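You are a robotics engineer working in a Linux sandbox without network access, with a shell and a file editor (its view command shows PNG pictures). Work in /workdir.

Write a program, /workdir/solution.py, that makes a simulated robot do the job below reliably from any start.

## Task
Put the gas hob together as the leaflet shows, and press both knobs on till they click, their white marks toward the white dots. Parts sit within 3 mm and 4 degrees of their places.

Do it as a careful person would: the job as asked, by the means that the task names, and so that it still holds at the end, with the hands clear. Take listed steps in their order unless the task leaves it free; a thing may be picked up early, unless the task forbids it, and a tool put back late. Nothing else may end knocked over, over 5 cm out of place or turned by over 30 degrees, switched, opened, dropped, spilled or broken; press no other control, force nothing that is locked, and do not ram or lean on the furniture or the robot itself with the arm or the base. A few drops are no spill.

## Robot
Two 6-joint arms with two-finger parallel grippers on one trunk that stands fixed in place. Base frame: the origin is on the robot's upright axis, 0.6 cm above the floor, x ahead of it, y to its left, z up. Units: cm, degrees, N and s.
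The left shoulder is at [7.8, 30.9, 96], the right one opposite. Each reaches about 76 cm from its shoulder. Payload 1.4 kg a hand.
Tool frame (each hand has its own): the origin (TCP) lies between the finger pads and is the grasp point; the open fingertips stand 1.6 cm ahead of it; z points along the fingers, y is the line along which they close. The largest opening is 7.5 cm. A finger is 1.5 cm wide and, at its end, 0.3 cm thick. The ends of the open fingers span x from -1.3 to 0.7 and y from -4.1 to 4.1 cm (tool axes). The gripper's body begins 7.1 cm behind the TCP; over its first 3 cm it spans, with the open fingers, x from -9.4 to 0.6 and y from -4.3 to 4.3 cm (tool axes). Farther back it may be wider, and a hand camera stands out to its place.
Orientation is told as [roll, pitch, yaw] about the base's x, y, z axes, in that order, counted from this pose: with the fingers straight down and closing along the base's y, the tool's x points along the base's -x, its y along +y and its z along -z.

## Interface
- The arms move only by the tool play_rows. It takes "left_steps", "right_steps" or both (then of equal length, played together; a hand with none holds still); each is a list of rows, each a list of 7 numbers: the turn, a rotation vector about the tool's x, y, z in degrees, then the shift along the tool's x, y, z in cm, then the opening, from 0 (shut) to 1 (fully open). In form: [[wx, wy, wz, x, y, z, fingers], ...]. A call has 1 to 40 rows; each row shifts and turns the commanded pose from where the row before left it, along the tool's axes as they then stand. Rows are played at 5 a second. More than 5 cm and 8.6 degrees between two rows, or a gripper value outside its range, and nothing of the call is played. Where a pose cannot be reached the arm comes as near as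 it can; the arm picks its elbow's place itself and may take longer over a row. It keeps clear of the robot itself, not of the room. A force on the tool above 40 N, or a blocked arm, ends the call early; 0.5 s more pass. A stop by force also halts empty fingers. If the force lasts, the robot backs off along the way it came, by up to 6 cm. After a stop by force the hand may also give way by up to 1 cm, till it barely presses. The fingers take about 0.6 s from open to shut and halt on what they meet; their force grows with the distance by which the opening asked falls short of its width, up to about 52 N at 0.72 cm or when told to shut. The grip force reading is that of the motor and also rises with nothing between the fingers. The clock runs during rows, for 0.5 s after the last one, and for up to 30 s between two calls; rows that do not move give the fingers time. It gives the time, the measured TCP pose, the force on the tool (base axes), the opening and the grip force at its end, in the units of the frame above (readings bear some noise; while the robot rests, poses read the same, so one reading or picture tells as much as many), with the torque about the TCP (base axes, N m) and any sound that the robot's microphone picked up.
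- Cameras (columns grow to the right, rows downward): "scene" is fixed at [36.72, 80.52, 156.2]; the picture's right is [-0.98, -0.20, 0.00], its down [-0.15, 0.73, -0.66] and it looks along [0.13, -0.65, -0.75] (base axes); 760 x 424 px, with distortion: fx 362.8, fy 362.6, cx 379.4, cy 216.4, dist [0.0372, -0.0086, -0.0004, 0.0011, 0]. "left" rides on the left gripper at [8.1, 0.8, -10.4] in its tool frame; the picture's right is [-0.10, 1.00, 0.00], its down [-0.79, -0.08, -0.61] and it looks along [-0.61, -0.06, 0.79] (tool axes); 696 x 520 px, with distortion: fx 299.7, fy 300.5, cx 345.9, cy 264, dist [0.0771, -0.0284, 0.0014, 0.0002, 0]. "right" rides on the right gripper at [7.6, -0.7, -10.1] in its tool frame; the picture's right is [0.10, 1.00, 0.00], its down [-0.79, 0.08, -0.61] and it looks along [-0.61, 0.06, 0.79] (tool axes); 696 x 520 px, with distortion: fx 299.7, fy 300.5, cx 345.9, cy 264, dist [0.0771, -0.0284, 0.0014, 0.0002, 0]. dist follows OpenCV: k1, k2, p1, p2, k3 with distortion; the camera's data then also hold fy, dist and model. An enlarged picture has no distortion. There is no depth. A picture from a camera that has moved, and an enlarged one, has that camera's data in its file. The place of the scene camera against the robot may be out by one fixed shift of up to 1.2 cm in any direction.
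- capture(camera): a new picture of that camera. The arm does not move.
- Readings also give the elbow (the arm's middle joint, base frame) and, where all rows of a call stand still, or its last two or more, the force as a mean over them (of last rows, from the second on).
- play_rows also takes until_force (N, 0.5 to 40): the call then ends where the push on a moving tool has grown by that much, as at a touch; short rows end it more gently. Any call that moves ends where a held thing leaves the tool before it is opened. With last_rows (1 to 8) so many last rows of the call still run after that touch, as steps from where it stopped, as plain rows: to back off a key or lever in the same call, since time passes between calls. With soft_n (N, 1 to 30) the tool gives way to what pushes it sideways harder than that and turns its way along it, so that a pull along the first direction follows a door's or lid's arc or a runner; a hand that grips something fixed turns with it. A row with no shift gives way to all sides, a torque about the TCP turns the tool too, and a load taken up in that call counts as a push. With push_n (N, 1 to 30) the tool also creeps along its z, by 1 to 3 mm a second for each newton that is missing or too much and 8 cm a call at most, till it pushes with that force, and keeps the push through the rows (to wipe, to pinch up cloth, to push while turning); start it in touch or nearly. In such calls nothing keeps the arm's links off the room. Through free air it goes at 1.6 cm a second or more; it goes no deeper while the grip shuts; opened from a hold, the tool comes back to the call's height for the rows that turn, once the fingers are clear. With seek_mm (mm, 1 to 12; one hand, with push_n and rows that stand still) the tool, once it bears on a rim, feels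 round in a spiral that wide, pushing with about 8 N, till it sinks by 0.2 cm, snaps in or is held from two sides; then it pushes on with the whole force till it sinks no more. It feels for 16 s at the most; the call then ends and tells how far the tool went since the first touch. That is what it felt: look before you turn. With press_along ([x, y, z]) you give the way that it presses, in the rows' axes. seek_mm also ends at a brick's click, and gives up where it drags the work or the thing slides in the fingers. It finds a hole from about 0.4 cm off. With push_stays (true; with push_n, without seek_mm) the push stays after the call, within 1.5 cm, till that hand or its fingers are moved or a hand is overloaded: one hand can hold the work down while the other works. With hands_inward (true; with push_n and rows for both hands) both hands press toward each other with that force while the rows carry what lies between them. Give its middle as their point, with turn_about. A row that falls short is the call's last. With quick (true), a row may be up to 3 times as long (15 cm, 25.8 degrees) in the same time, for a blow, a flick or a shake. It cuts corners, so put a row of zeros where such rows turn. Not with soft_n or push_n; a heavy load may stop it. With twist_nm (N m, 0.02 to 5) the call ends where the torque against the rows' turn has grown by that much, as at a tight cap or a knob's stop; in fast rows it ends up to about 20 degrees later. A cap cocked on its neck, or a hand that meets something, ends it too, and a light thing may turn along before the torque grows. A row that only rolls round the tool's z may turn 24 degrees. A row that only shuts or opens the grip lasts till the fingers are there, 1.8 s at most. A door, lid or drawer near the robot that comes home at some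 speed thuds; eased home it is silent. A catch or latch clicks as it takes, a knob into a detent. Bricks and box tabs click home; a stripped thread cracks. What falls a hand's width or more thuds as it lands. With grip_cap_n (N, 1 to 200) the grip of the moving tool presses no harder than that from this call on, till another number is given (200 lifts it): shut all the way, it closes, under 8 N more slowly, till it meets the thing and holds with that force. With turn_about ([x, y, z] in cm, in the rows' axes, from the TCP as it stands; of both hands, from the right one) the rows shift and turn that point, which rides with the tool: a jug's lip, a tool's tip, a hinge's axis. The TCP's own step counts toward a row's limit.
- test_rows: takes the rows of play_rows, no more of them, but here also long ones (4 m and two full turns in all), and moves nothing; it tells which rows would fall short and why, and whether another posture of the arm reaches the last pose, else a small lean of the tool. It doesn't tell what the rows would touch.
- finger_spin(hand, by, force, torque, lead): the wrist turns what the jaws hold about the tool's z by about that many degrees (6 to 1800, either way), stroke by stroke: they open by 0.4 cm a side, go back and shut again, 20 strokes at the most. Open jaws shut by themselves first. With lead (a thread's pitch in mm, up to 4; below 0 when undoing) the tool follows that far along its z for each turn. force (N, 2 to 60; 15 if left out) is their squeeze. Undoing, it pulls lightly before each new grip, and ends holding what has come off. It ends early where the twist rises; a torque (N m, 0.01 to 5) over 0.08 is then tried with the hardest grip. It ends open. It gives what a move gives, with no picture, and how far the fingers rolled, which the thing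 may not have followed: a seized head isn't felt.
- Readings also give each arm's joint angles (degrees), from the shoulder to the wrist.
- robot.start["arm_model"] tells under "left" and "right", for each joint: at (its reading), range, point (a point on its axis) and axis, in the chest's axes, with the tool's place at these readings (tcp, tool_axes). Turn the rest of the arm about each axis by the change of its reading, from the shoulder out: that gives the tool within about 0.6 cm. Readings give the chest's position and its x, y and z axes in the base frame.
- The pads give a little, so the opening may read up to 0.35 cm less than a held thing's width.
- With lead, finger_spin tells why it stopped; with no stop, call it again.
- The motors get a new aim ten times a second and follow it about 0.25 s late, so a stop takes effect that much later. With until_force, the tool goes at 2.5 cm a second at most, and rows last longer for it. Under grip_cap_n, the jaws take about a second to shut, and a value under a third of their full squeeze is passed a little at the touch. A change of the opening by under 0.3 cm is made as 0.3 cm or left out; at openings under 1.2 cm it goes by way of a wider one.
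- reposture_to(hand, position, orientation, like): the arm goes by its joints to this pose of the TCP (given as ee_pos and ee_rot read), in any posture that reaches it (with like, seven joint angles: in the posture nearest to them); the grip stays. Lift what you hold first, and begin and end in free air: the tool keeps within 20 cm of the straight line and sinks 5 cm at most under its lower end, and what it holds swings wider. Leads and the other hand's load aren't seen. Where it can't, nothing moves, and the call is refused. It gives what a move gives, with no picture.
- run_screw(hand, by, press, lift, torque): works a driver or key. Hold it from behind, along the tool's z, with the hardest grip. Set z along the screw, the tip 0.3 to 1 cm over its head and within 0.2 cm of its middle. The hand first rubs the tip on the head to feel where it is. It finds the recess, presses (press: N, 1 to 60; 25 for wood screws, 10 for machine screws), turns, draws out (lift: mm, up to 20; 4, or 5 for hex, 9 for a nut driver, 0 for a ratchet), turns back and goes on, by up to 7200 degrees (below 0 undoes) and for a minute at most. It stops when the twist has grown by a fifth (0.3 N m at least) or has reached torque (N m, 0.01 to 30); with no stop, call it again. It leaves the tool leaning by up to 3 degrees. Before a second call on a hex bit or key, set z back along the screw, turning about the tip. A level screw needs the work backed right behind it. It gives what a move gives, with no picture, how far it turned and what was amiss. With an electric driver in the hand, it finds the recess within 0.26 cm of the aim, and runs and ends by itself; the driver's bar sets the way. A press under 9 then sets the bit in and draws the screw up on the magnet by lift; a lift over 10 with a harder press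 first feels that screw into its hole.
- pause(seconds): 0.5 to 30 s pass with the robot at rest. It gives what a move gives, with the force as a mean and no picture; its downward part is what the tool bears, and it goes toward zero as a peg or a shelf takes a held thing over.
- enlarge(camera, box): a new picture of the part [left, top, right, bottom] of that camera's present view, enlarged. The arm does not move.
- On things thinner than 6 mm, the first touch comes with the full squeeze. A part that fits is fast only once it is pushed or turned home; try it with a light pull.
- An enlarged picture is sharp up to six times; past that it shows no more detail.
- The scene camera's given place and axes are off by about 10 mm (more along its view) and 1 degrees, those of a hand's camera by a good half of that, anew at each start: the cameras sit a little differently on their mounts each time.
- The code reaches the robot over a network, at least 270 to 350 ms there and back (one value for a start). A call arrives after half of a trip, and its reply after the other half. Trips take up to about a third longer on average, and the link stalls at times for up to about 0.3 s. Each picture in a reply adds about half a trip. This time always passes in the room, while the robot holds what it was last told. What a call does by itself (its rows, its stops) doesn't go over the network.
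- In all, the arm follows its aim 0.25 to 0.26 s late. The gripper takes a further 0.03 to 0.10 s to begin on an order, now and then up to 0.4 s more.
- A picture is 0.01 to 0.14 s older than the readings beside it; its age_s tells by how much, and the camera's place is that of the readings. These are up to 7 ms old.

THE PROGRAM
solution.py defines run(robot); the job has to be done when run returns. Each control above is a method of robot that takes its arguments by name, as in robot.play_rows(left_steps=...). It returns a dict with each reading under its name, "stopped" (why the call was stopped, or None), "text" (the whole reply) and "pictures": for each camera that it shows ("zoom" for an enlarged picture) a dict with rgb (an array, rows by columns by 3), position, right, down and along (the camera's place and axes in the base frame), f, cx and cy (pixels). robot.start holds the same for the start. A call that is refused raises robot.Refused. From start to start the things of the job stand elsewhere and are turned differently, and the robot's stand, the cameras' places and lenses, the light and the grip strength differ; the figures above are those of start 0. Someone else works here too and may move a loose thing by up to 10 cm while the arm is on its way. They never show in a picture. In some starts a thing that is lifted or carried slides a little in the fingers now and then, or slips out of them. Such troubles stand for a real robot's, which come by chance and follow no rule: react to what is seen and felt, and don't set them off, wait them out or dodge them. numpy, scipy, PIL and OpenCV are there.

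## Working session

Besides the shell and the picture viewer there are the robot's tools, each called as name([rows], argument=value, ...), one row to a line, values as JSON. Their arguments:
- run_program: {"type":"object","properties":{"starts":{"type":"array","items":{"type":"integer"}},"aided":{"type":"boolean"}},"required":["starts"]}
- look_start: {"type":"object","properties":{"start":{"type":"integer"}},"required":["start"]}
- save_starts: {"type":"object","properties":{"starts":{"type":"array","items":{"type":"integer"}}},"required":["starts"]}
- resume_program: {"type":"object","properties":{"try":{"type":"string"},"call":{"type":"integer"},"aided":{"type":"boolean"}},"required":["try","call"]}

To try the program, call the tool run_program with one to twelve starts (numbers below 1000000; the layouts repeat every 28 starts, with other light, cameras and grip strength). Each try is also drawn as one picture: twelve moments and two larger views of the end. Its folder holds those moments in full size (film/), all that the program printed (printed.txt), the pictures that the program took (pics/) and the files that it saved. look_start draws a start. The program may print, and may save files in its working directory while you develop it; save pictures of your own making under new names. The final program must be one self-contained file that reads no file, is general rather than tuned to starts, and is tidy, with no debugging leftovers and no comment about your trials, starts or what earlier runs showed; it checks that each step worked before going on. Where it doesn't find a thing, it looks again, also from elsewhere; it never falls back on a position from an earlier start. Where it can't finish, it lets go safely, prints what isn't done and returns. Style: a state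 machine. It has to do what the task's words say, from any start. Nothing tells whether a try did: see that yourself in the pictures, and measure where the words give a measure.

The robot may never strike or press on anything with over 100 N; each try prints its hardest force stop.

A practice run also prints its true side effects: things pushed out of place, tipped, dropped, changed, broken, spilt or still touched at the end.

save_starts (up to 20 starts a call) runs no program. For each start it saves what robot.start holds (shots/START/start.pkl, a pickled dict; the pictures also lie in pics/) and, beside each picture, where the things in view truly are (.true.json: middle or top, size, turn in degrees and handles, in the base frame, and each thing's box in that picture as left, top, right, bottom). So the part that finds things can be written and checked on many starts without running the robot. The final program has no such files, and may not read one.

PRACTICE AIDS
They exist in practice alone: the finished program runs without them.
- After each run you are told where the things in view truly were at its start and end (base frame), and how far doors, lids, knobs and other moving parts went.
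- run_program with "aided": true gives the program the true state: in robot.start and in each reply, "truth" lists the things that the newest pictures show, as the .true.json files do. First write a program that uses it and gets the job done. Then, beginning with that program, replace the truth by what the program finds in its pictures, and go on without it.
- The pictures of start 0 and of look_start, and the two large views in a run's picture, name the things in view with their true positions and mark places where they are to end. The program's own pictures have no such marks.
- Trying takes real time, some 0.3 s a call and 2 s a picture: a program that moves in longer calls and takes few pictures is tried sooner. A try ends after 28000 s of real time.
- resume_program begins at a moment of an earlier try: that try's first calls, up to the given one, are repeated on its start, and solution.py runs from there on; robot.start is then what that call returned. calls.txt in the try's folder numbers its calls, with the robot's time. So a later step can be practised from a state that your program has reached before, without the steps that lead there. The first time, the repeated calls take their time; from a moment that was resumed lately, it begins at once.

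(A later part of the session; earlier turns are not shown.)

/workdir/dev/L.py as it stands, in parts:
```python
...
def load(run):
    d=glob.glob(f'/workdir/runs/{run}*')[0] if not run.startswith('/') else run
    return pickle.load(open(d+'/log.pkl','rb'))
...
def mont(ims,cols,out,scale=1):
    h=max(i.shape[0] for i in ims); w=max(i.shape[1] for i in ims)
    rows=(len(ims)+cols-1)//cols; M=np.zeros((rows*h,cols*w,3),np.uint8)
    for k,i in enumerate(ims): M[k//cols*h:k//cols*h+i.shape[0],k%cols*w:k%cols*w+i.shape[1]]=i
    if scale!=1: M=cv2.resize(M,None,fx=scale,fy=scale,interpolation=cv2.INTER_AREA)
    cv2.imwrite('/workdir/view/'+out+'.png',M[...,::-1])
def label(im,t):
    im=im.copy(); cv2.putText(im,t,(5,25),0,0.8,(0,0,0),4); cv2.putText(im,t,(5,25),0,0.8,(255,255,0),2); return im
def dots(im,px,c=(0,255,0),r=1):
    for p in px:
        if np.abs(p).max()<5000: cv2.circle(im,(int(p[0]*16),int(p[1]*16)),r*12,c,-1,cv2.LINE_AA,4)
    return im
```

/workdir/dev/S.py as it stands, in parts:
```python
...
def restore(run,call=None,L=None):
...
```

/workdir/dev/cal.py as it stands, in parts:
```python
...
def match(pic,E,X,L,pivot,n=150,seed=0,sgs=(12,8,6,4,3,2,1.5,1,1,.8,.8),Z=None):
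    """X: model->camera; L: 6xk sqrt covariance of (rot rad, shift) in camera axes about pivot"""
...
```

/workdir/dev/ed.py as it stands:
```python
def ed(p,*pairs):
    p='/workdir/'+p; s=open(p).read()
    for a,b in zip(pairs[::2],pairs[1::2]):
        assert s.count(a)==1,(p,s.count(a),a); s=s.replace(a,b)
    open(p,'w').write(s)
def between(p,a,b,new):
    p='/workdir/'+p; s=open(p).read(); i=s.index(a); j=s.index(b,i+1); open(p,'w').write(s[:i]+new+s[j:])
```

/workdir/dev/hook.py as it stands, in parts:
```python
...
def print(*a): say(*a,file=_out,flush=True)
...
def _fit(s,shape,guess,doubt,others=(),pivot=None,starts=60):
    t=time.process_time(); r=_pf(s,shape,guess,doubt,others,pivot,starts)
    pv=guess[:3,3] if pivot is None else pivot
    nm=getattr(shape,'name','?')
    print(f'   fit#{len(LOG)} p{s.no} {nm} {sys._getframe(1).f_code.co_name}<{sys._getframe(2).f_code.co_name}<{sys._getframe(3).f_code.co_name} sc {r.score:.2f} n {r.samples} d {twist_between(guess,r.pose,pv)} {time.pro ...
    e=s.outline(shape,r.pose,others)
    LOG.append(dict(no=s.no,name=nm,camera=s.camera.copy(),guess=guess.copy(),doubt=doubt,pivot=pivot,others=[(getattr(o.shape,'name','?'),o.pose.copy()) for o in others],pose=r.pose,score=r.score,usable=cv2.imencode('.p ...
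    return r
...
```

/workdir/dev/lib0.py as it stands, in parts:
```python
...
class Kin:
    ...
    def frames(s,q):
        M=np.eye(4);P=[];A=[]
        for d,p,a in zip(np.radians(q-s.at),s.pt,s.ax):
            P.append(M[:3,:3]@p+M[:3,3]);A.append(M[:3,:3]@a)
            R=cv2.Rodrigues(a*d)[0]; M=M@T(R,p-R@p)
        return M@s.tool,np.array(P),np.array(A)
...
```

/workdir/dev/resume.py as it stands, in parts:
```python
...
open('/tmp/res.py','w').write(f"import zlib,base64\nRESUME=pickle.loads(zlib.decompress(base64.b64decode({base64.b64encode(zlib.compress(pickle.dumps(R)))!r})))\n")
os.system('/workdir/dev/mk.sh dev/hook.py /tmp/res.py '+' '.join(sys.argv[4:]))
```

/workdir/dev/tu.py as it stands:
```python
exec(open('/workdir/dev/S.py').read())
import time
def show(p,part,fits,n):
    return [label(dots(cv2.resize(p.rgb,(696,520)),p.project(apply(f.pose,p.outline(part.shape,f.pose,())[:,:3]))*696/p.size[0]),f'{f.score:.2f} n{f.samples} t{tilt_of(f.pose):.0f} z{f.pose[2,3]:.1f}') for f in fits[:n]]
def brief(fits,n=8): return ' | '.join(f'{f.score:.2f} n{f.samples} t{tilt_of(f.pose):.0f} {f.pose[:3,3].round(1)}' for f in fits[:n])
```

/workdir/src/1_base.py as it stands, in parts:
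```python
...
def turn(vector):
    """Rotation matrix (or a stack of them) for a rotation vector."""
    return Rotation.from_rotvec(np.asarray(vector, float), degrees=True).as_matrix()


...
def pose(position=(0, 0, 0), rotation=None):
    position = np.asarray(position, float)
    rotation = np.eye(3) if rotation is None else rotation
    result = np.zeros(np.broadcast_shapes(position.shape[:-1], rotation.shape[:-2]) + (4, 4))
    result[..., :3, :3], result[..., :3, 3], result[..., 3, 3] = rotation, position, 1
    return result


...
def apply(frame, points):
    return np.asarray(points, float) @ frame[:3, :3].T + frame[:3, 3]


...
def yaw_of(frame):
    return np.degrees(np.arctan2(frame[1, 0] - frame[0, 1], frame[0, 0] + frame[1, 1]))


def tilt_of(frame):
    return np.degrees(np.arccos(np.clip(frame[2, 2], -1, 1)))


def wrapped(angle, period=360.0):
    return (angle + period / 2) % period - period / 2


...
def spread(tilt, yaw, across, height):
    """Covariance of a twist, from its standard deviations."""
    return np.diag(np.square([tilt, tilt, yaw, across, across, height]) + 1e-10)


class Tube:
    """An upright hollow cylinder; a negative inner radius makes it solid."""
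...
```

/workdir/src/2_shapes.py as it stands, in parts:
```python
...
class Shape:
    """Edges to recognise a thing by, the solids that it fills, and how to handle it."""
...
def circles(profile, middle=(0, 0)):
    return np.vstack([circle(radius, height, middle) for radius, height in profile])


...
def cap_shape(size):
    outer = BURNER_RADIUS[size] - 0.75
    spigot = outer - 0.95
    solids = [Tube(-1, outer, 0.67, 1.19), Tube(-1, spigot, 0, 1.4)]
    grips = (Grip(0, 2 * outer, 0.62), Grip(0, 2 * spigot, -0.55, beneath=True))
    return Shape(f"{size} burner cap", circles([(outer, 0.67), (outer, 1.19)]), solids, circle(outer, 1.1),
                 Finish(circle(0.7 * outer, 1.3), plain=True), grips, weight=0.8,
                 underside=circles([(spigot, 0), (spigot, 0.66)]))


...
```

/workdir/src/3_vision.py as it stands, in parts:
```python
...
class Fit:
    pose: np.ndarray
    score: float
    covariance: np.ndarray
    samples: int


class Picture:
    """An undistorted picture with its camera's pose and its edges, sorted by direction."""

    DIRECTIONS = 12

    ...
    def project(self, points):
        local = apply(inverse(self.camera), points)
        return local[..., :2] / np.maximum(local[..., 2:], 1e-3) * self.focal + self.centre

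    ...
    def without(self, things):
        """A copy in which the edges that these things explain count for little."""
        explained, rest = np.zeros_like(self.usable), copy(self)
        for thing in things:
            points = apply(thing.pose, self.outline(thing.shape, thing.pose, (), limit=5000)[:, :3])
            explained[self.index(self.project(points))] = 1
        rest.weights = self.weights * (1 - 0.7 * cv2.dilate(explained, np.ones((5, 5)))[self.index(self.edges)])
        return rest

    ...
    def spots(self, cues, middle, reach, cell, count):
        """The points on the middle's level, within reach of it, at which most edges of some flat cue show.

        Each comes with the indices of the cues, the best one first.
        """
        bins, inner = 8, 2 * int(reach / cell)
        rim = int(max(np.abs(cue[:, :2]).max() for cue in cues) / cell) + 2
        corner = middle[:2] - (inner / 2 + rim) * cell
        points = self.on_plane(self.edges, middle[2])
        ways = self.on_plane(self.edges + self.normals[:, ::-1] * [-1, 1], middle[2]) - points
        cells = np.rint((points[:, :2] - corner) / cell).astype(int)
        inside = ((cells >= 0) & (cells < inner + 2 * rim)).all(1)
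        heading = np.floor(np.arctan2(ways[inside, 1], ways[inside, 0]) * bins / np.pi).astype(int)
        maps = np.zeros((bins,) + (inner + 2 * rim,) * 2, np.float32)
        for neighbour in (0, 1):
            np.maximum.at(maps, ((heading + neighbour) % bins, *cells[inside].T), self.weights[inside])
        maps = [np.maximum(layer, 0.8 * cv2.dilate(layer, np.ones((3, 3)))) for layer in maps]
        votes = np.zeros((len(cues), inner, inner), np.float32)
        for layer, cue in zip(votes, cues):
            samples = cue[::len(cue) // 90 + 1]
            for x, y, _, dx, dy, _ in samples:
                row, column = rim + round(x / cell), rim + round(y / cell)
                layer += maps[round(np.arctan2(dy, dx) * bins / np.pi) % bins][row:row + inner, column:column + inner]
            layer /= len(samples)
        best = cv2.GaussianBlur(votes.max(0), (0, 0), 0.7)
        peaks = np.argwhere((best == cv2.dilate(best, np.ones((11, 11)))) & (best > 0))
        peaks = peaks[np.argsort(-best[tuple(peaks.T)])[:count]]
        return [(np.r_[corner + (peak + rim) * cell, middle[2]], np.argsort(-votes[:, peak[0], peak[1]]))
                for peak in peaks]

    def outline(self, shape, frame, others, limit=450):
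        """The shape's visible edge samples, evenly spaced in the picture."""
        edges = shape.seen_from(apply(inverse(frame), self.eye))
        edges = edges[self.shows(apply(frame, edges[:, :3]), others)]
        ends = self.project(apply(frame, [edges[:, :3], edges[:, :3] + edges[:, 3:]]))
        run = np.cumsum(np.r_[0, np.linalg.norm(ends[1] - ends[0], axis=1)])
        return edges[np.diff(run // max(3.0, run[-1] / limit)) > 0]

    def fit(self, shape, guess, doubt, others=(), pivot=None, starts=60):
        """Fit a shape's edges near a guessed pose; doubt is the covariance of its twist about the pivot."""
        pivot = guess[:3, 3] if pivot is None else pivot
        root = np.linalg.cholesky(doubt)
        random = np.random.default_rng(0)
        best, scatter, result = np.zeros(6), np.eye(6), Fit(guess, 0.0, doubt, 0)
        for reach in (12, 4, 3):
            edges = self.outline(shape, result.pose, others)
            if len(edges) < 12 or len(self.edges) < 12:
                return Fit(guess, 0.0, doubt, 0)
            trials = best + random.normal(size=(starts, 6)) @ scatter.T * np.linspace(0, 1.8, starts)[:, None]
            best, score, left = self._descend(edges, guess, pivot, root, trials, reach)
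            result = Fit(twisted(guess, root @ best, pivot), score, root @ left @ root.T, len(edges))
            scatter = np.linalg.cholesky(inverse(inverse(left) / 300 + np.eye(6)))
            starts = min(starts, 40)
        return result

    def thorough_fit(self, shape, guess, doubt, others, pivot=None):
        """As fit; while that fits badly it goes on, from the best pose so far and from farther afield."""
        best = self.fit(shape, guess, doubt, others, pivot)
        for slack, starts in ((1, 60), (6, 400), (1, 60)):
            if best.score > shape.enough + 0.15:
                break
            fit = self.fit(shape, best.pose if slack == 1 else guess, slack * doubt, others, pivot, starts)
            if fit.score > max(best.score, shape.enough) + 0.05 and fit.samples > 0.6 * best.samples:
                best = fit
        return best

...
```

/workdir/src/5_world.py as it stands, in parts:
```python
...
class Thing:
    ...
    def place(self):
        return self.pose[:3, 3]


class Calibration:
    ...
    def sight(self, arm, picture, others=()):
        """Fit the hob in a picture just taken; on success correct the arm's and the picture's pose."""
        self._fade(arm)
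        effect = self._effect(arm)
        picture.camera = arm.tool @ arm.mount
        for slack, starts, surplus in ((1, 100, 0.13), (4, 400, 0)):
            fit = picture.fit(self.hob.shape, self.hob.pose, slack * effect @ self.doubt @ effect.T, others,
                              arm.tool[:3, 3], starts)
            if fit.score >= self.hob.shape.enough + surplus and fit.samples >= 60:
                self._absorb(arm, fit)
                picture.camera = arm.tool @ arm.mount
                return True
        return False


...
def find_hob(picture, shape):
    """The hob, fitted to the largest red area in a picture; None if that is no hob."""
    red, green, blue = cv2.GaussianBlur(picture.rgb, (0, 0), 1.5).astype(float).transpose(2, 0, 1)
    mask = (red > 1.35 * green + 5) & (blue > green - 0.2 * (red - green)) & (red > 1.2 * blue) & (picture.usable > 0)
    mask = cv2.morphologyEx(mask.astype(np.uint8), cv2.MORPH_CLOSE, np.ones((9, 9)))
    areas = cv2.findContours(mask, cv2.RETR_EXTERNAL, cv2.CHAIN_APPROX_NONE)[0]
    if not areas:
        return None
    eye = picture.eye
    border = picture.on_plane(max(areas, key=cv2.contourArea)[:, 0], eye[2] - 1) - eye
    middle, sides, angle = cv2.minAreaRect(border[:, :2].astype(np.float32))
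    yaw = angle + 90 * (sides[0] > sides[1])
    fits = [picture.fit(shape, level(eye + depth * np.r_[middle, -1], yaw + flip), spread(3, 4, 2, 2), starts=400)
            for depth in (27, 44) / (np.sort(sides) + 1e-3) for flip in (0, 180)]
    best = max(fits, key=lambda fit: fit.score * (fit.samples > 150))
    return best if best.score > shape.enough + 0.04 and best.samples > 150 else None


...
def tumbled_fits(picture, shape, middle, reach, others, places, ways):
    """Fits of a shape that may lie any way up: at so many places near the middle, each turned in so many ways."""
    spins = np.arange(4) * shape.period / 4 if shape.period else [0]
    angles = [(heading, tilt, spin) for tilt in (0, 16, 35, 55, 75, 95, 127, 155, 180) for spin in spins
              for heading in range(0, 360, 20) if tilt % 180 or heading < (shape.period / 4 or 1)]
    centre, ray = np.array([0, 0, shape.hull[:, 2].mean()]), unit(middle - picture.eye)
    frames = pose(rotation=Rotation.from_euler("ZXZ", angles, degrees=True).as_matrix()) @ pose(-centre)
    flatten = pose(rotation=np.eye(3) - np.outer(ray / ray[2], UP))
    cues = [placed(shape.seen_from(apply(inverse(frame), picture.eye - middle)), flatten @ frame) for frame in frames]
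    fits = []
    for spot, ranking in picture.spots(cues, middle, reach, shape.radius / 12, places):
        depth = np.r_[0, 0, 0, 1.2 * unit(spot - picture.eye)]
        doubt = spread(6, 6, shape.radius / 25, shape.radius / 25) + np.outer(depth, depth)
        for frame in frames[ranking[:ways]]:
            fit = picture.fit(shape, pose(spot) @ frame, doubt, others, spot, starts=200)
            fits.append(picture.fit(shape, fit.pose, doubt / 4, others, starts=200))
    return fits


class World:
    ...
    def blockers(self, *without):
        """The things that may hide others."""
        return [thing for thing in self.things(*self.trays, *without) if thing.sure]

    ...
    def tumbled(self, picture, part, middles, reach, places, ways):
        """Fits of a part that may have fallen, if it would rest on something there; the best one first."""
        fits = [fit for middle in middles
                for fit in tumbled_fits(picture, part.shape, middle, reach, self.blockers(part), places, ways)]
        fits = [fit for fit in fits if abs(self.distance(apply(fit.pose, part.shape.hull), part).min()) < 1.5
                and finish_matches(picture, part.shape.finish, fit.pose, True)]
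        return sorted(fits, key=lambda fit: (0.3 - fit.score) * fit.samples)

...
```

View /workdir/view/a.png

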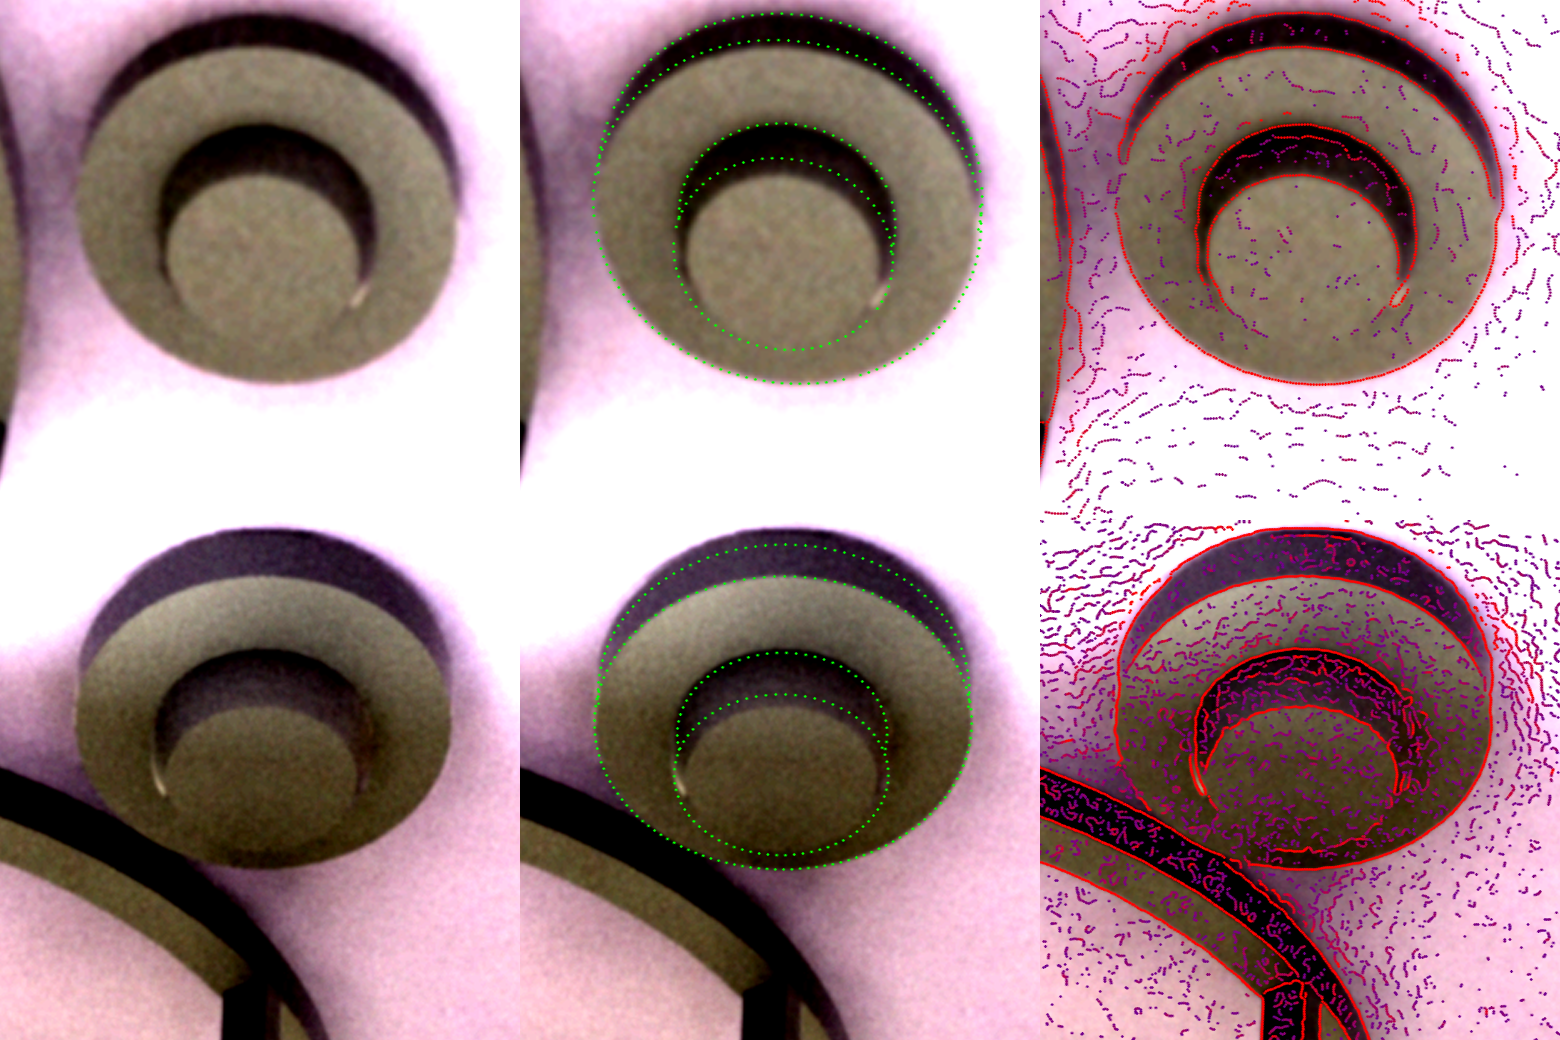

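```bash
cd /workdir && cat >> dev/tu.py <<'E'
def enh(p,g=6): return np.clip((cv2.GaussianBlur(p.rgb,(0,0),1).astype(float)-15*(g>1.5))*g,0,255).astype(np.uint8)
def crop(p,im,c,r):
    u=p.project(c); k=r*p.focal[0]/np.linalg.norm(c-p.eye); s=260/k
    M=np.array([[s,0,260-s*u[0]],[0,s,260-s*u[1]]]); return cv2.warpAffine(im,M,(520,520),flags=cv2.INTER_CUBIC),M
def over(p,sh,ps,g=1,r=None,t=''):
    im,M=crop(p,enh(p,g),apply(ps,sh.hull).mean(0),r or sh.radius*1.35)
    return label(dots(im,p.project(apply(ps,p.outline(sh,ps,())[:,:3]))@M[:,:2].T+M[:,2]),t)
E
cat > /tmp/a.py <<'E'
exec(open('/workdir/dev/tu.py').read())
L=load('023_start133'); ims=[]
ks=[k for k,f in enumerate(L['log']) if 'large burner cap' in f['name'] and ('close_look' in f['by'] or 'check_hold' in f['by'])]
seen=set()
for k in ks+[379,380,381,385,440]:
    f=L['log'][k]
    if f['no'] in seen: continue
    seen.add(f['no']); p=pic(L,f['no'],f['camera'],f['usable']); sh=cap_shape(f['name'].split()[0])
    ims.append(over(p,sh,f['pose'],4,t=f"{k} {f['score']:.2f}"))
mont(ims,5,'a',0.7)
E
python3 /tmp/a.py
```

```text
(no output)
```

View /workdir/view/a.png

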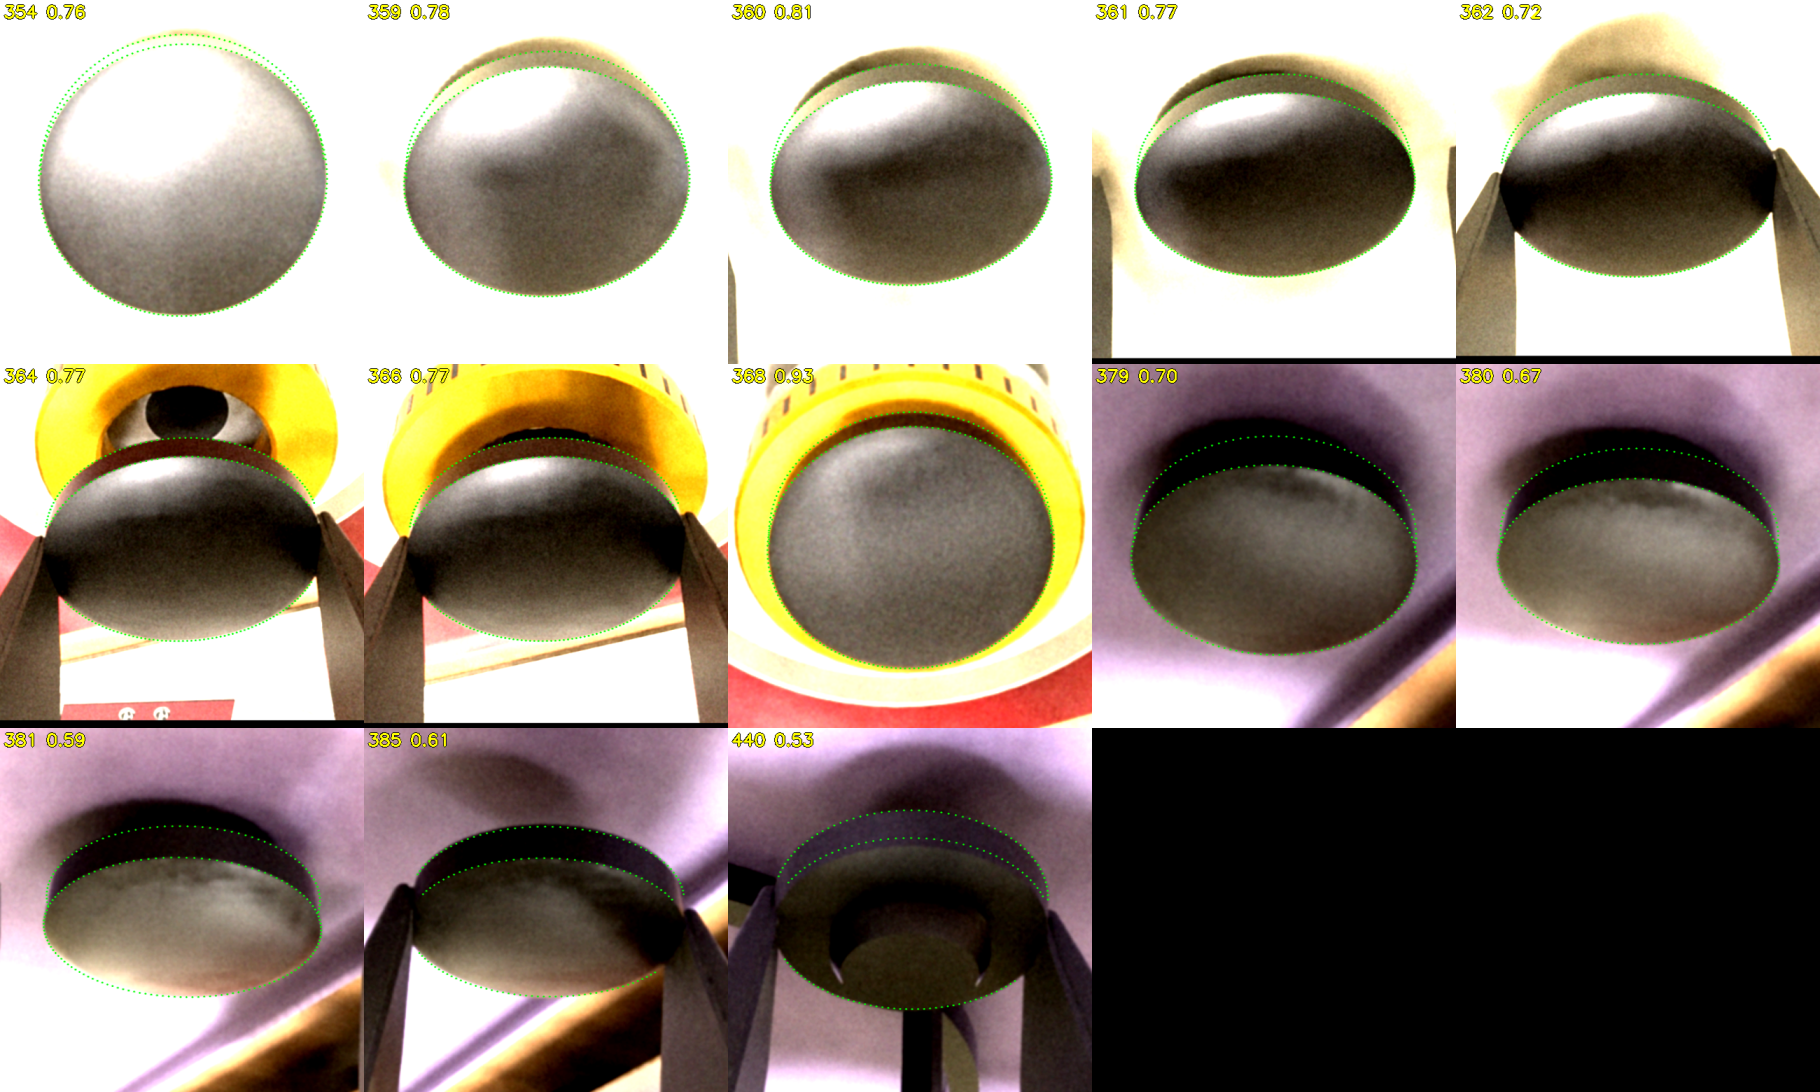

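```bash
cd /workdir && cat > /tmp/a.py <<'E'
exec(open('/workdir/dev/tu.py').read())
L=load('023_start133'); ims=[]
def mk(t,h,r,r0):
    o=2.15
    return Shape('c',circles([(o,0.7),(o,0.7+t)]),[Tube(-1,o,0.7,0.7+t),Tube(-1,r0,0.7-h,1.2),Tube(-1,r,0.8-h,1.2)],underside=circles([(r0,0.7-h),(r,0.69)]))
for k in (422,430,432,436,440):
    f=L['log'][k]; p=pic(L,f['no'],f['camera'],f['usable'])
    g=f['pose']@pose((0,0,1.86),turn((180,0,0))); x=np.array([0.65,0.75,1.2,1.1])
    for it in range(3):
        for i in range(4):
            c=[]
            for d in np.arange(-0.16,0.161,0.02):
                y=x.copy(); y[i]+=d; r=p.fit(mk(*y),g,spread(4,4,0.2,0.2),starts=20); c.append((r.score,d,r))
            _,d,r=max(c,key=lambda z:z[0]); x[i]+=d; g=r.pose
    print(k,x,r.score,tilt_of(g),g[:3,3]); ims.append(over(p,mk(*x),g,6,t=f'{k}'))
mont(ims,5,'a',0.7)
E
python3 /tmp/a.py
```

```text
422 [0.71 0.71 1.24 1.08] 0.8445870616985333 179.94132796550426 [ 53.18 -21.01  76.38]
430 [0.83 0.71 0.72 1.08] 0.7622045170178202 179.5864975844255 [ 52.81 -21.04  76.47]
432 [0.81 0.77 1.26 1.12] 0.639006784475609 179.50245912282838 [ 52.9  -21.14  76.51]
436 [0.81 0.71 1.26 1.08] 0.680303336571063 179.5793608900489 [ 52.89 -21.07  76.58]
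440 [0.65 0.71 0.72 1.08] 0.5806343795224402 179.2778727841974 [ 52.52 -21.02  78.32]
```

View /workdir/view/a.png

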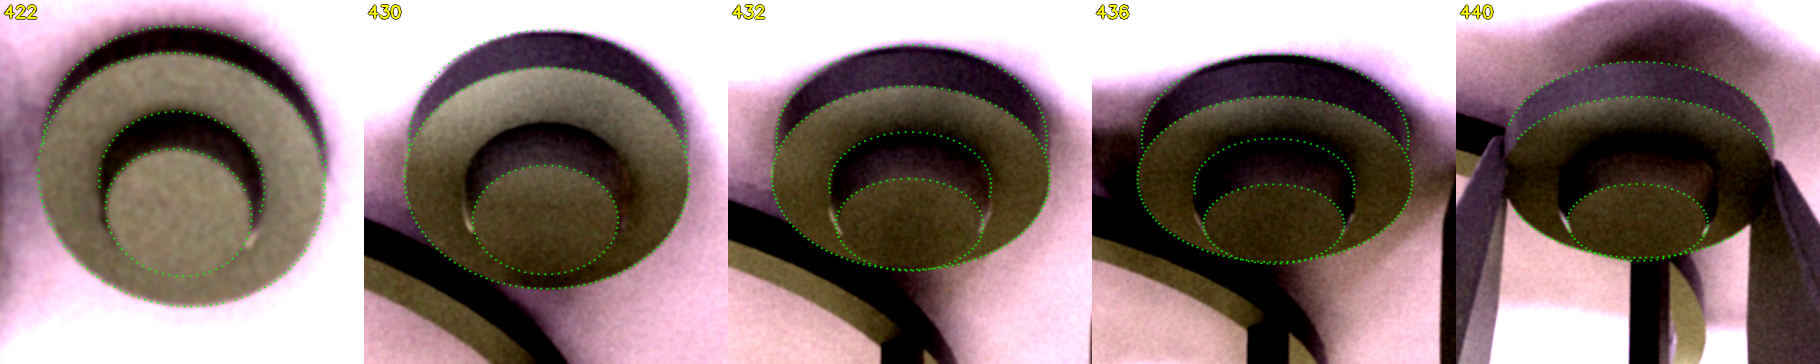

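```bash
cd /workdir && cat > /tmp/e.py <<'E'
exec(open('dev/ed.py').read())
ed('src/2_shapes.py','spigot = outer - 0.95','spigot = outer - 0.92','underside=circles([(spigot, 0), (spigot, 0.66)])','underside=circles([(spigot - 0.15, -0.03), (spigot, 0.67)])')
between('src/3_vision.py','        maps = [np.maximum(layer, 0.8','        peaks = peaks[np.argsort','''        maps = [np.maximum(layer, 0.8 * cv2.dilate(layer, np.ones((3, 3)))) - 0.35 for layer in maps]
        votes = np.zeros((len(cues), inner, inner), np.float32)
        for layer, cue in zip(votes, cues):
            samples = cue[::len(cue) // 90 + 1]
            headings = np.rint(np.arctan2(samples[:, 4], samples[:, 3]) * bins / np.pi).astype(int) % bins
            lengths = np.linalg.norm(samples[:, 3:5], axis=1) + 1e-6
            shares = (lengths / np.sqrt(np.bincount(headings, lengths)[headings])).tolist()
            scale = (len(cue) / len(samples)) ** 0.5
            for (row, column), index, share in zip(rim + np.rint(samples[:, :2] / cell).astype(int), headings, shares):
                layer += scale * share * maps[index][row:row + inner, column:column + inner]
        best = cv2.GaussianBlur(votes.max(0), (0, 0), 0.7)
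        peaks = np.argwhere(best == cv2.dilate(best, np.ones((11, 11))))
''')
ed('src/3_vision.py','''    samples: int
''','''    samples: int
    length: float = 0.0  # of the edges in view, in pixels

    @property
    def evidence(self):
        return (self.score - 0.3) * self.length
''',
'''        ends = self.project(apply(frame, [edges[:, :3], edges[:, :3] + edges[:, 3:]]))
        run = np.cumsum(np.r_[0, np.linalg.norm(ends[1] - ends[0], axis=1)])
        return edges[np.diff(run // max(3.0, run[-1] / limit)) > 0]
''','''        ends = self.project(apply(frame, [edges[:, :3], edges[:, :3] + edges[:, 3:]]))
        run = np.cumsum(np.r_[0, np.linalg.norm(ends[1] - ends[0], axis=1)])
        return edges[np.diff(run // max(3.0, run[-1] / limit)) > 0], run[-1]
''','"""The shape\'s visible edge samples, evenly spaced in the picture."""','"""The shape\'s visible edge samples, evenly spaced in the picture, and their length there."""',
'''            points = apply(thing.pose, self.outline(thing.shape, thing.pose, (), limit=5000)[:, :3])
            explained[self.index(self.project(points))] = 1
''','''            edges, _ = self.outline(thing.shape, thing.pose, (), limit=5000)
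            explained[self.index(self.project(apply(thing.pose, edges[:, :3])))] = 1
''',
'edges = self.outline(shape, result.pose, others)','edges, length = self.outline(shape, result.pose, others)',
'root @ left @ root.T, len(edges))','root @ left @ root.T, length)',
'''    samples: int
    length: float = 0.0  #''','    length: float  #',
'fit.samples > 0.6 * best.samples','fit.length > 0.6 * best.length')
ed('src/5_world.py','fit.samples >= 60','fit.length >= 180','fit.score * (fit.samples > 150))\n    return best if best.score > shape.enough + 0.04 and best.samples > 150','fit.score * (fit.length > 450))\n    return best if best.score > shape.enough + 0.04 and best.length > 450',
'fit.samples > 0.6 * best.samples','fit.length > 0.6 * best.length','(fit.samples > 150)','(fit.length > 450)','(0.3 - fit.score) * fit.samples','-fit.evidence',
'for frame in frames[ranking[:ways]]:','for frame in frames[sorted({0, len(frames) - 1, *ranking[:ways]})]:')
ed('dev/hook.py','n {r.samples}','n {r.length/3:.0f}','e=s.outline(shape,r.pose,others)','e=s.outline(shape,r.pose,others)[0]')
E
python3 /tmp/e.py; sed -i 's/,())\[:,:3\]/,())[0][:,:3]/g; s/{f.samples}/{f.length:.0f}/g' dev/tu.py; grep -n samples src/* | grep -v '"""'
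cat > /tmp/a.py <<'E'
exec(open('/workdir/dev/tu.py').read())
ims=[]
for run,call,wide,zoom in (('023_start120',79,(247,272),()),('023_start133',431,(399,405,415),(422,430,432))):
    L=load(run); s=restore(run,call,L); w=s.world; part=s.part; part.sure=False; print(part.shape.name,part.place)
    for k in wide:
        f=L['log'][k]; p=pic(L,f['no'],f['camera'],f['usable']); t=time.time()
        mids=[np.r_[part.place[:2],h+2] for h in (w.table,w.hob.place[2])]
        fits=w.tumbled(p.without(w.blockers(part)),part,mids,20,5,2); print(k,f'{time.time()-t:.1f}s',brief(fits,6)); ims+=show(p,part,fits,2)
    for k in zoom:
        f=L['log'][k]; p=pic(L,f['no'],f['camera'],f['usable']); t=time.time()
        fits=w.tumbled(p,part,[apply(f['pose'],part.shape.hull).mean(0)],1.5,1,12); print(k,f'{time.time()-t:.1f}s',brief(fits,14)); ims+=show(p,part,fits,1)
mont(ims,5,'a',0.55)
E
python3 /tmp/a.py
```

```text
src/1_base.py:165:    samples = []
src/1_base.py:169:        samples.append(np.c_[start + np.outer(np.arange(count) + 0.5, stride), np.tile(stride, (count, 1))])
src/1_base.py:170:    return np.vstack(samples)
src/2_shapes.py:43:    rounded: int = 0  # so many of its first edge samples show only against the background
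src/3_vision.py:134:            samples = cue[::len(cue) // 90 + 1]
src/3_vision.py:135:            headings = np.rint(np.arctan2(samples[:, 4], samples[:, 3]) * bins / np.pi).astype(int) % bins
src/3_vision.py:136:            lengths = np.linalg.norm(samples[:, 3:5], axis=1) + 1e-6
src/3_vision.py:138:            scale = (len(cue) / len(samples)) ** 0.5
src/3_vision.py:139:            for (row, column), index, share in zip(rim + np.rint(samples[:, :2] / cell).astype(int), headings, shares):
drip plate [59.34 -5.91 83.8 ]
247 11.0s 0.62 n1513 t11 [ 64.1 -15.5  76.4] | 0.62 n1512 t11 [ 64.1 -15.5  76.4] | 0.61 n1513 t11 [ 64.1 -15.5  76.4] | 0.64 n488 t167 [ 64.5 -15.7  77.6] | 0.34 n836 t9 [74.7 -6.6 76.2] | 0.38 n407 t169 [75.5 -6.7 77.3]
272 10.8s 0.65 n1437 t11 [ 64.1 -15.6  76.6] | 0.63 n1435 t11 [ 64.1 -15.6  76.6] | 0.59 n640 t167 [ 64.4 -15.8  77.8] | 0.37 n774 t169 [ 59.5 -13.8  82. ] | 0.34 n595 t169 [65.2 12.6 84. ] | 0.27 n515 t172 [68.   4.2 83.5]
small burner cap [ 49.77 -17.15  83.49]
399 3.7s 0.74 n337 t177 [ 52.8 -20.7  76.9] | 0.58 n370 t156 [ 52.3 -20.8  76.9] | 0.44 n252 t87 [ 43.6 -12.4  76.7] | 0.46 n166 t131 [47.  -4.5 83.5] | 0.42 n193 t170 [51.7 -0.7 83.7] | 0.40 n157 t48 [46.2 -5.1 82.5]
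405 4.4s 0.75 n384 t175 [ 52.7 -20.7  77.1] | 0.62 n413 t161 [ 52.6 -20.9  76.8] | 0.36 n149 t172 [ 42.5 -18.5  76.3] | 0.20 n477 t176 [ 40.  -17.2  78.2]
415 3.3s 0.74 n301 t177 [ 52.7 -20.8  77.1] | 0.69 n199 t3 [ 52.5 -20.7  75.6] | 0.48 n306 t159 [ 52.4 -20.9  77.1] | 0.54 n215 t68 [ 45.1 -13.8  76.4] | 0.39 n269 t173 [51.8 -0.  83.5] | 0.41 n223 t65 [ 46.6 -11.6  75.9]
422 3.4s 0.70 n909 t180 [ 53.2 -21.   76.4] | 0.70 n909 t180 [ 53.2 -21.   76.4] | 0.70 n909 t180 [ 53.2 -21.   76.4] | 0.69 n909 t180 [ 53.1 -21.   76.4] | 0.69 n906 t180 [ 53.2 -21.   76.4] | 0.65 n616 t58 [ 53.6 -21.2  75.4] | 0.52 n965 t172 [ 52.7 -20.8  76.7] | 0.66 n591 t0 [ 53.1 -21.   74.6] | 0.43 n970 t161 [ 52.7 -20.9  76.5] | 0.42 n974 t160 [ 52.9 -20.7  76.5] | 0.42 n976 t159 [ 52.7 -20.9  76.4] | 0.29 n965 t127 [ 52.2 -20.7  76.5]
430 3.6s 0.62 n1487 t180 [ 52.8 -21.   76.4] | 0.61 n1487 t180 [ 52.8 -21.   76.4] | 0.52 n869 t5 [ 52.9 -21.4  74.4] | 0.34 n1630 t159 [ 52.5 -20.7  76.5] | 0.33 n1629 t160 [ 52.8 -20.5  76.5] | 0.33 n1705 t153 [ 52.5 -20.2  77. ] | 0.33 n1631 t160 [ 52.8 -20.5  76.5] | 0.33 n1709 t153 [ 52.5 -20.2  77. ] | 0.32 n1680 t151 [ 52.4 -20.4  76.8] | 0.30 n1678 t140 [ 52.4 -20.2  76.9] | 0.28 n1620 t157 [ 52.4 -20.5  76.9] | 0.26 n1628 t132 [ 52.5 -20.1  76.7] | 0.25 n1650 t127 [ 52.6 -20.2  76.5]
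432 3.6s 0.54 n1539 t180 [ 52.9 -21.1  76.5] | 0.53 n1543 t180 [ 52.9 -21.1  76.5] | 0.37 n1018 t2 [ 52.9 -21.1  75.2] | 0.31 n1742 t159 [ 52.8 -20.5  76.7] | 0.31 n1755 t151 [ 52.6 -20.7  76.5] | 0.30 n1753 t151 [ 52.6 -20.7  76.5] | 0.30 n1767 t156 [ 52.6 -20.6  76.7] | 0.30 n1750 t159 [ 52.8 -20.4  76.7] | 0.27 n1739 t137 [ 52.6 -20.6  76.5] | 0.26 n1722 t154 [ 52.9 -20.5  76.7] | 0.26 n1747 t152 [ 52.5 -20.6  76.7] | 0.25 n1806 t127 [ 52.8 -20.2  76.7] | 0.24 n1534 t159 [ 52.9 -20.7  76.8]
```

View /workdir/view/a.png

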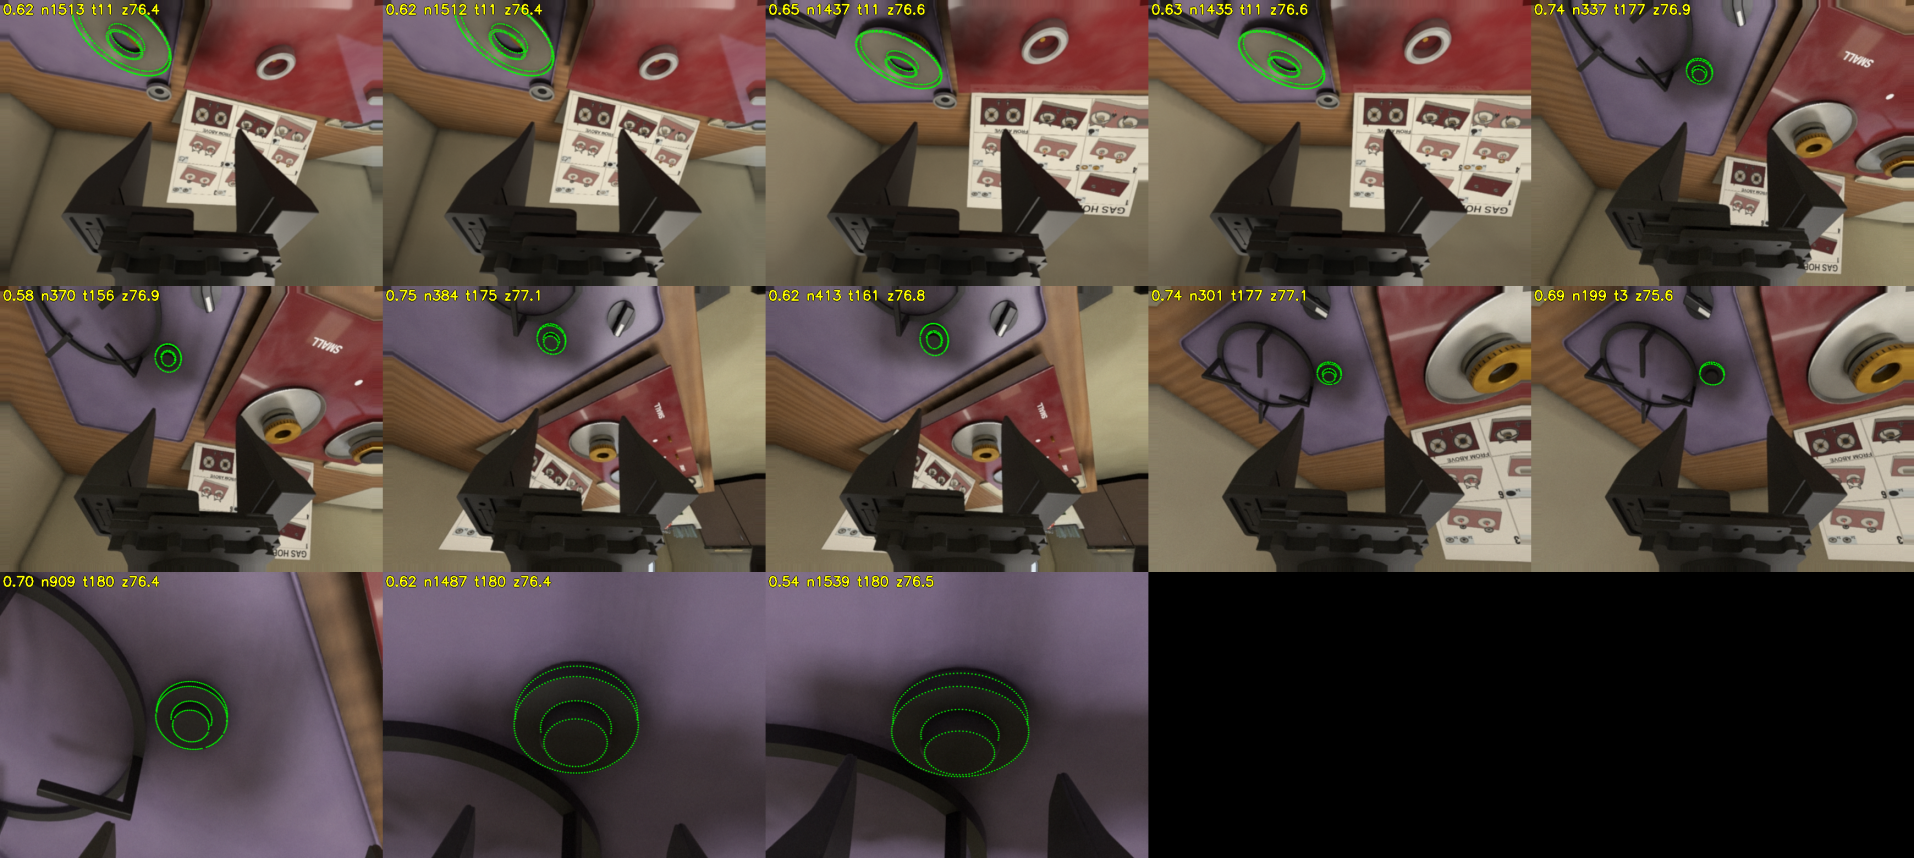

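```bash
cd /workdir && cat > dev/r1.py <<'E'
exec(open('/workdir/dev/tu.py').read())
import re
for run in sys.argv[1:]:
    L=load(run); call=None; out=[]
    for line in open(glob.glob(f'/workdir/runs/{run}')[0]+'/log.txt'):
        m=re.match(r'   call (\d+)',line)
        if m: call=int(m[1])
        m=re.match(r'   fit#(\d+)',line)
        if m and call and L['log'][int(m[1])]['by'].startswith('refit<close_look<locate'):
            f=L['log'][int(m[1])]; s=restore(run,call,L); call=None; w=s.world; part=s.part
            if part.shape.name!=f['name']: continue
            p=pic(L,f['no'],f['camera'],f['usable']); t=time.time()
            fits=w.tumbled(p,part,[apply(f['pose'],part.shape.hull).mean(0)],1.5,1,12)
            if not fits: out.append(f"{f['name']} NONE"); continue
            b=fits[0]; alt=[x for x in fits if abs(tilt_of(x.pose)-tilt_of(b.pose))>5]
            out.append(f"{m[1]} {f['name'].split()[-1]} {f['score']:.2f}>{b.score:.2f} t{tilt_of(b.pose):.0f} d{np.linalg.norm(b.pose[:3,3]-f['pose'][:3,3]):.1f}"+(f" y{wrapped(yaw_of(b.pose)-yaw_of(f['pose']),part.shape.period):.0f}" if part.shape.period else '')+(f" alt{alt[0].evidence/b.evidence:.2f}" if alt else '')+f" {time.time()-t:.0f}s")
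    print(run,' | '.join(out),flush=True)
E
export OMP_NUM_THREADS=1 OPENBLAS_NUM_THREADS=1; (python3 dev/r1.py 023_start113 023_start117 023_start126 > /tmp/o1 2>&1 &  python3 dev/r1.py 023_start135 023_start123 023_start132 > /tmp/o2 2>&1; wait); cat /tmp/o1 /tmp/o2
```

```text
023_start113 
023_start117 
023_start126 
023_start135 
023_start123 
023_start132 
```

```bash
cd /workdir && sed -i "s/.startswith('refit<close_look<locate')/.count('close_look<locate')/" dev/r1.py; export OMP_NUM_THREADS=1 OPENBLAS_NUM_THREADS=1; (python3 dev/r1.py 023_start113 023_start117 023_start126 > /tmp/o1 2>&1 &  python3 dev/r1.py 023_start135 023_start123 023_start132 > /tmp/o2 2>&1; wait); cat /tmp/o1 /tmp/o2
```

```text
023_start113 204 plate 0.80>0.80 t0 d0.0 alt0.23 6s | 228 plate 0.80>0.80 t0 d0.0 alt0.21 6s | 256 base 0.84>0.85 t0 d0.0 alt0.29 6s | 279 base 0.76>0.76 t0 d0.0 alt0.10 6s | 295 ring 0.79>0.79 t0 d0.0 alt0.22 6s | 315 ring 0.76>0.78 t0 d0.0 alt0.24 6s | 336 ring 0.82>0.82 t0 d0.0 alt0.24 6s | 357 cap 0.78>0.78 t0 d0.0 alt0.61 3s | 375 cap 0.76>0.76 t0 d0.0 alt0.73 3s | 391 support 0.75>0.75 t0 d0.0 y0 10s | 411 support 0.73>0.76 t0 d0.0 y-0 alt0.16 10s | 430 knob 0.64>0.66 t2 d0.0 y1 6s | 441 knob 0.65>0.65 t2 d0.0 y0 6s | 458 knob 0.73>0.73 t1 d0.0 y0 alt-0.18 6s
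023_start117 195 plate 0.80>0.81 t0 d0.0 alt0.19 6s | 224 plate 0.82>0.82 t0 d0.0 alt0.20 7s | 244 base 0.82>0.82 t0 d0.0 alt0.34 6s | 263 base 0.81>0.81 t0 d0.0 alt0.31 7s | 276 base 0.82>0.83 t0 d0.0 alt0.33 6s | 296 ring 0.84>0.85 t0 d0.0 alt0.27 6s | 318 ring 0.85>0.86 t0 d0.0 alt0.29 6s | 336 cap 0.80>0.80 t0 d0.0 alt0.88 4s | 355 cap 0.79>0.80 t1 d0.0 alt0.72 3s | 427 support 0.76>0.77 t0 d0.0 y0 10s | 447 support 0.74>0.74 t0 d0.0 y0 alt0.14 9s | 466 knob 0.73>0.73 t1 d0.0 y0 alt0.27 6s | 484 knob 0.67>0.68 t1 d0.0 y0 alt-0.06 6s | 496 knob 0.62>0.62 t1 d0.0 y-0 alt0.70 6s
023_start126 216 plate 0.82>0.82 t1 d0.0 alt0.20 6s | 239 plate 0.78>0.78 t1 d0.0 alt0.18 6s | 260 base 0.70>0.70 t0 d0.0 6s | 277 base 0.77>0.78 t0 d0.0 alt0.28 6s | 296 ring 0.83>0.83 t0 d0.0 alt0.23 6s | 314 ring 0.80>0.81 t0 d0.0 alt0.24 6s | 332 cap 0.73>0.73 t0 d0.0 alt0.58 3s | 350 cap 0.65>0.65 t0 d0.0 alt0.77 3s | 370 support 0.73>0.73 t0 d0.0 y0 alt0.12 9s | 390 support 0.70>0.70 t0 d0.0 y-0 alt0.10 9s | 434 support 0.72>0.72 t3 d0.0 y0 alt0.21 9s | 474 knob 0.70>0.70 t1 d0.0 y0 alt-0.21 6s | 492 knob 0.70>0.70 t0 d0.0 y-0 alt-0.08 6s | 504 knob 0.64>0.64 t1 d0.0 y-0 alt-0.11 6s
023_start135 175 plate 0.74>0.74 t0 d0.0 alt0.21 6s | 198 plate 0.79>0.79 t0 d0.0 alt0.22 6s | 218 base 0.75>0.75 t0 d0.0 alt-0.17 7s | 237 base 0.77>0.77 t0 d0.0 alt0.30 6s | 257 ring 0.78>0.79 t0 d0.0 alt0.28 6s | 276 ring 0.82>0.82 t0 d0.0 alt0.15 6s | 296 cap 0.80>0.80 t0 d0.0 alt0.74 4s | 322 cap 0.74>0.74 t0 d0.0 alt0.72 3s | 343 support 0.72>0.73 t0 d0.0 y0 alt-0.43 11s | 363 support 0.76>0.77 t0 d0.0 y-0 alt0.09 11s | 382 knob 0.68>0.68 t0 d0.1 y-2 alt-0.11 6s | 400 knob 0.82>0.82 t1 d0.0 y-0 alt0.20 6s
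023_start123 198 plate 0.76>0.78 t0 d0.0 alt0.22 7s | 224 plate 0.83>0.83 t0 d0.0 alt0.08 7s | 247 base 0.85>0.86 t0 d0.0 alt0.32 7s | 269 base 0.75>0.76 t0 d0.0 alt0.16 7s | 287 ring 0.79>0.80 t0 d0.0 alt0.24 6s | 307 ring 0.85>0.86 t0 d0.0 alt0.25 6s | 325 cap 0.80>0.80 t0 d0.0 alt0.87 3s | 346 cap 0.70>0.70 t1 d0.0 alt0.68 3s | 371 support 0.70>0.71 t0 d0.0 y-0 alt-0.20 11s | 391 support 0.75>0.75 t0 d0.0 y0 alt-0.35 10s | 410 knob 0.68>0.68 t0 d0.0 y-0 alt0.08 5s | 428 knob 0.62>0.62 t0 d0.0 y0 6s | 439 knob 0.63>0.63 t0 d0.0 y-0 6s | 450 knob 0.63>0.63 t0 d0.0 y0 alt-0.04 6s | 671 knob 0.41>0.35 t5 d0.4 y176 alt0.74 6s
023_start132 195 plate 0.75>0.75 t0 d0.0 alt0.22 6s | 219 plate 0.82>0.82 t0 d0.0 alt0.20 6s | 239 base 0.72>0.73 t0 d0.0 alt-0.34 6s | 260 base 0.74>0.74 t0 d0.0 alt0.28 6s | 278 ring 0.77>0.78 t0 d0.0 alt0.26 6s | 296 ring 0.78>0.79 t0 d0.0 alt0.17 6s | 315 cap 0.76>0.77 t0 d0.0 alt0.60 4s | 333 cap 0.77>0.77 t0 d0.0 alt0.71 3s | 352 support 0.71>0.72 t0 d0.0 y-0 alt-0.37 10s | 372 support 0.72>0.73 t0 d0.0 y0 alt0.11 9s | 398 knob 0.68>0.68 t1 d0.0 y-0 alt-0.13 5s | 410 knob 0.62>0.62 t1 d0.0 y0 alt-0.07 6s | 428 knob 0.76>0.76 t0 d0.0 y0 alt-0.08 6s
```

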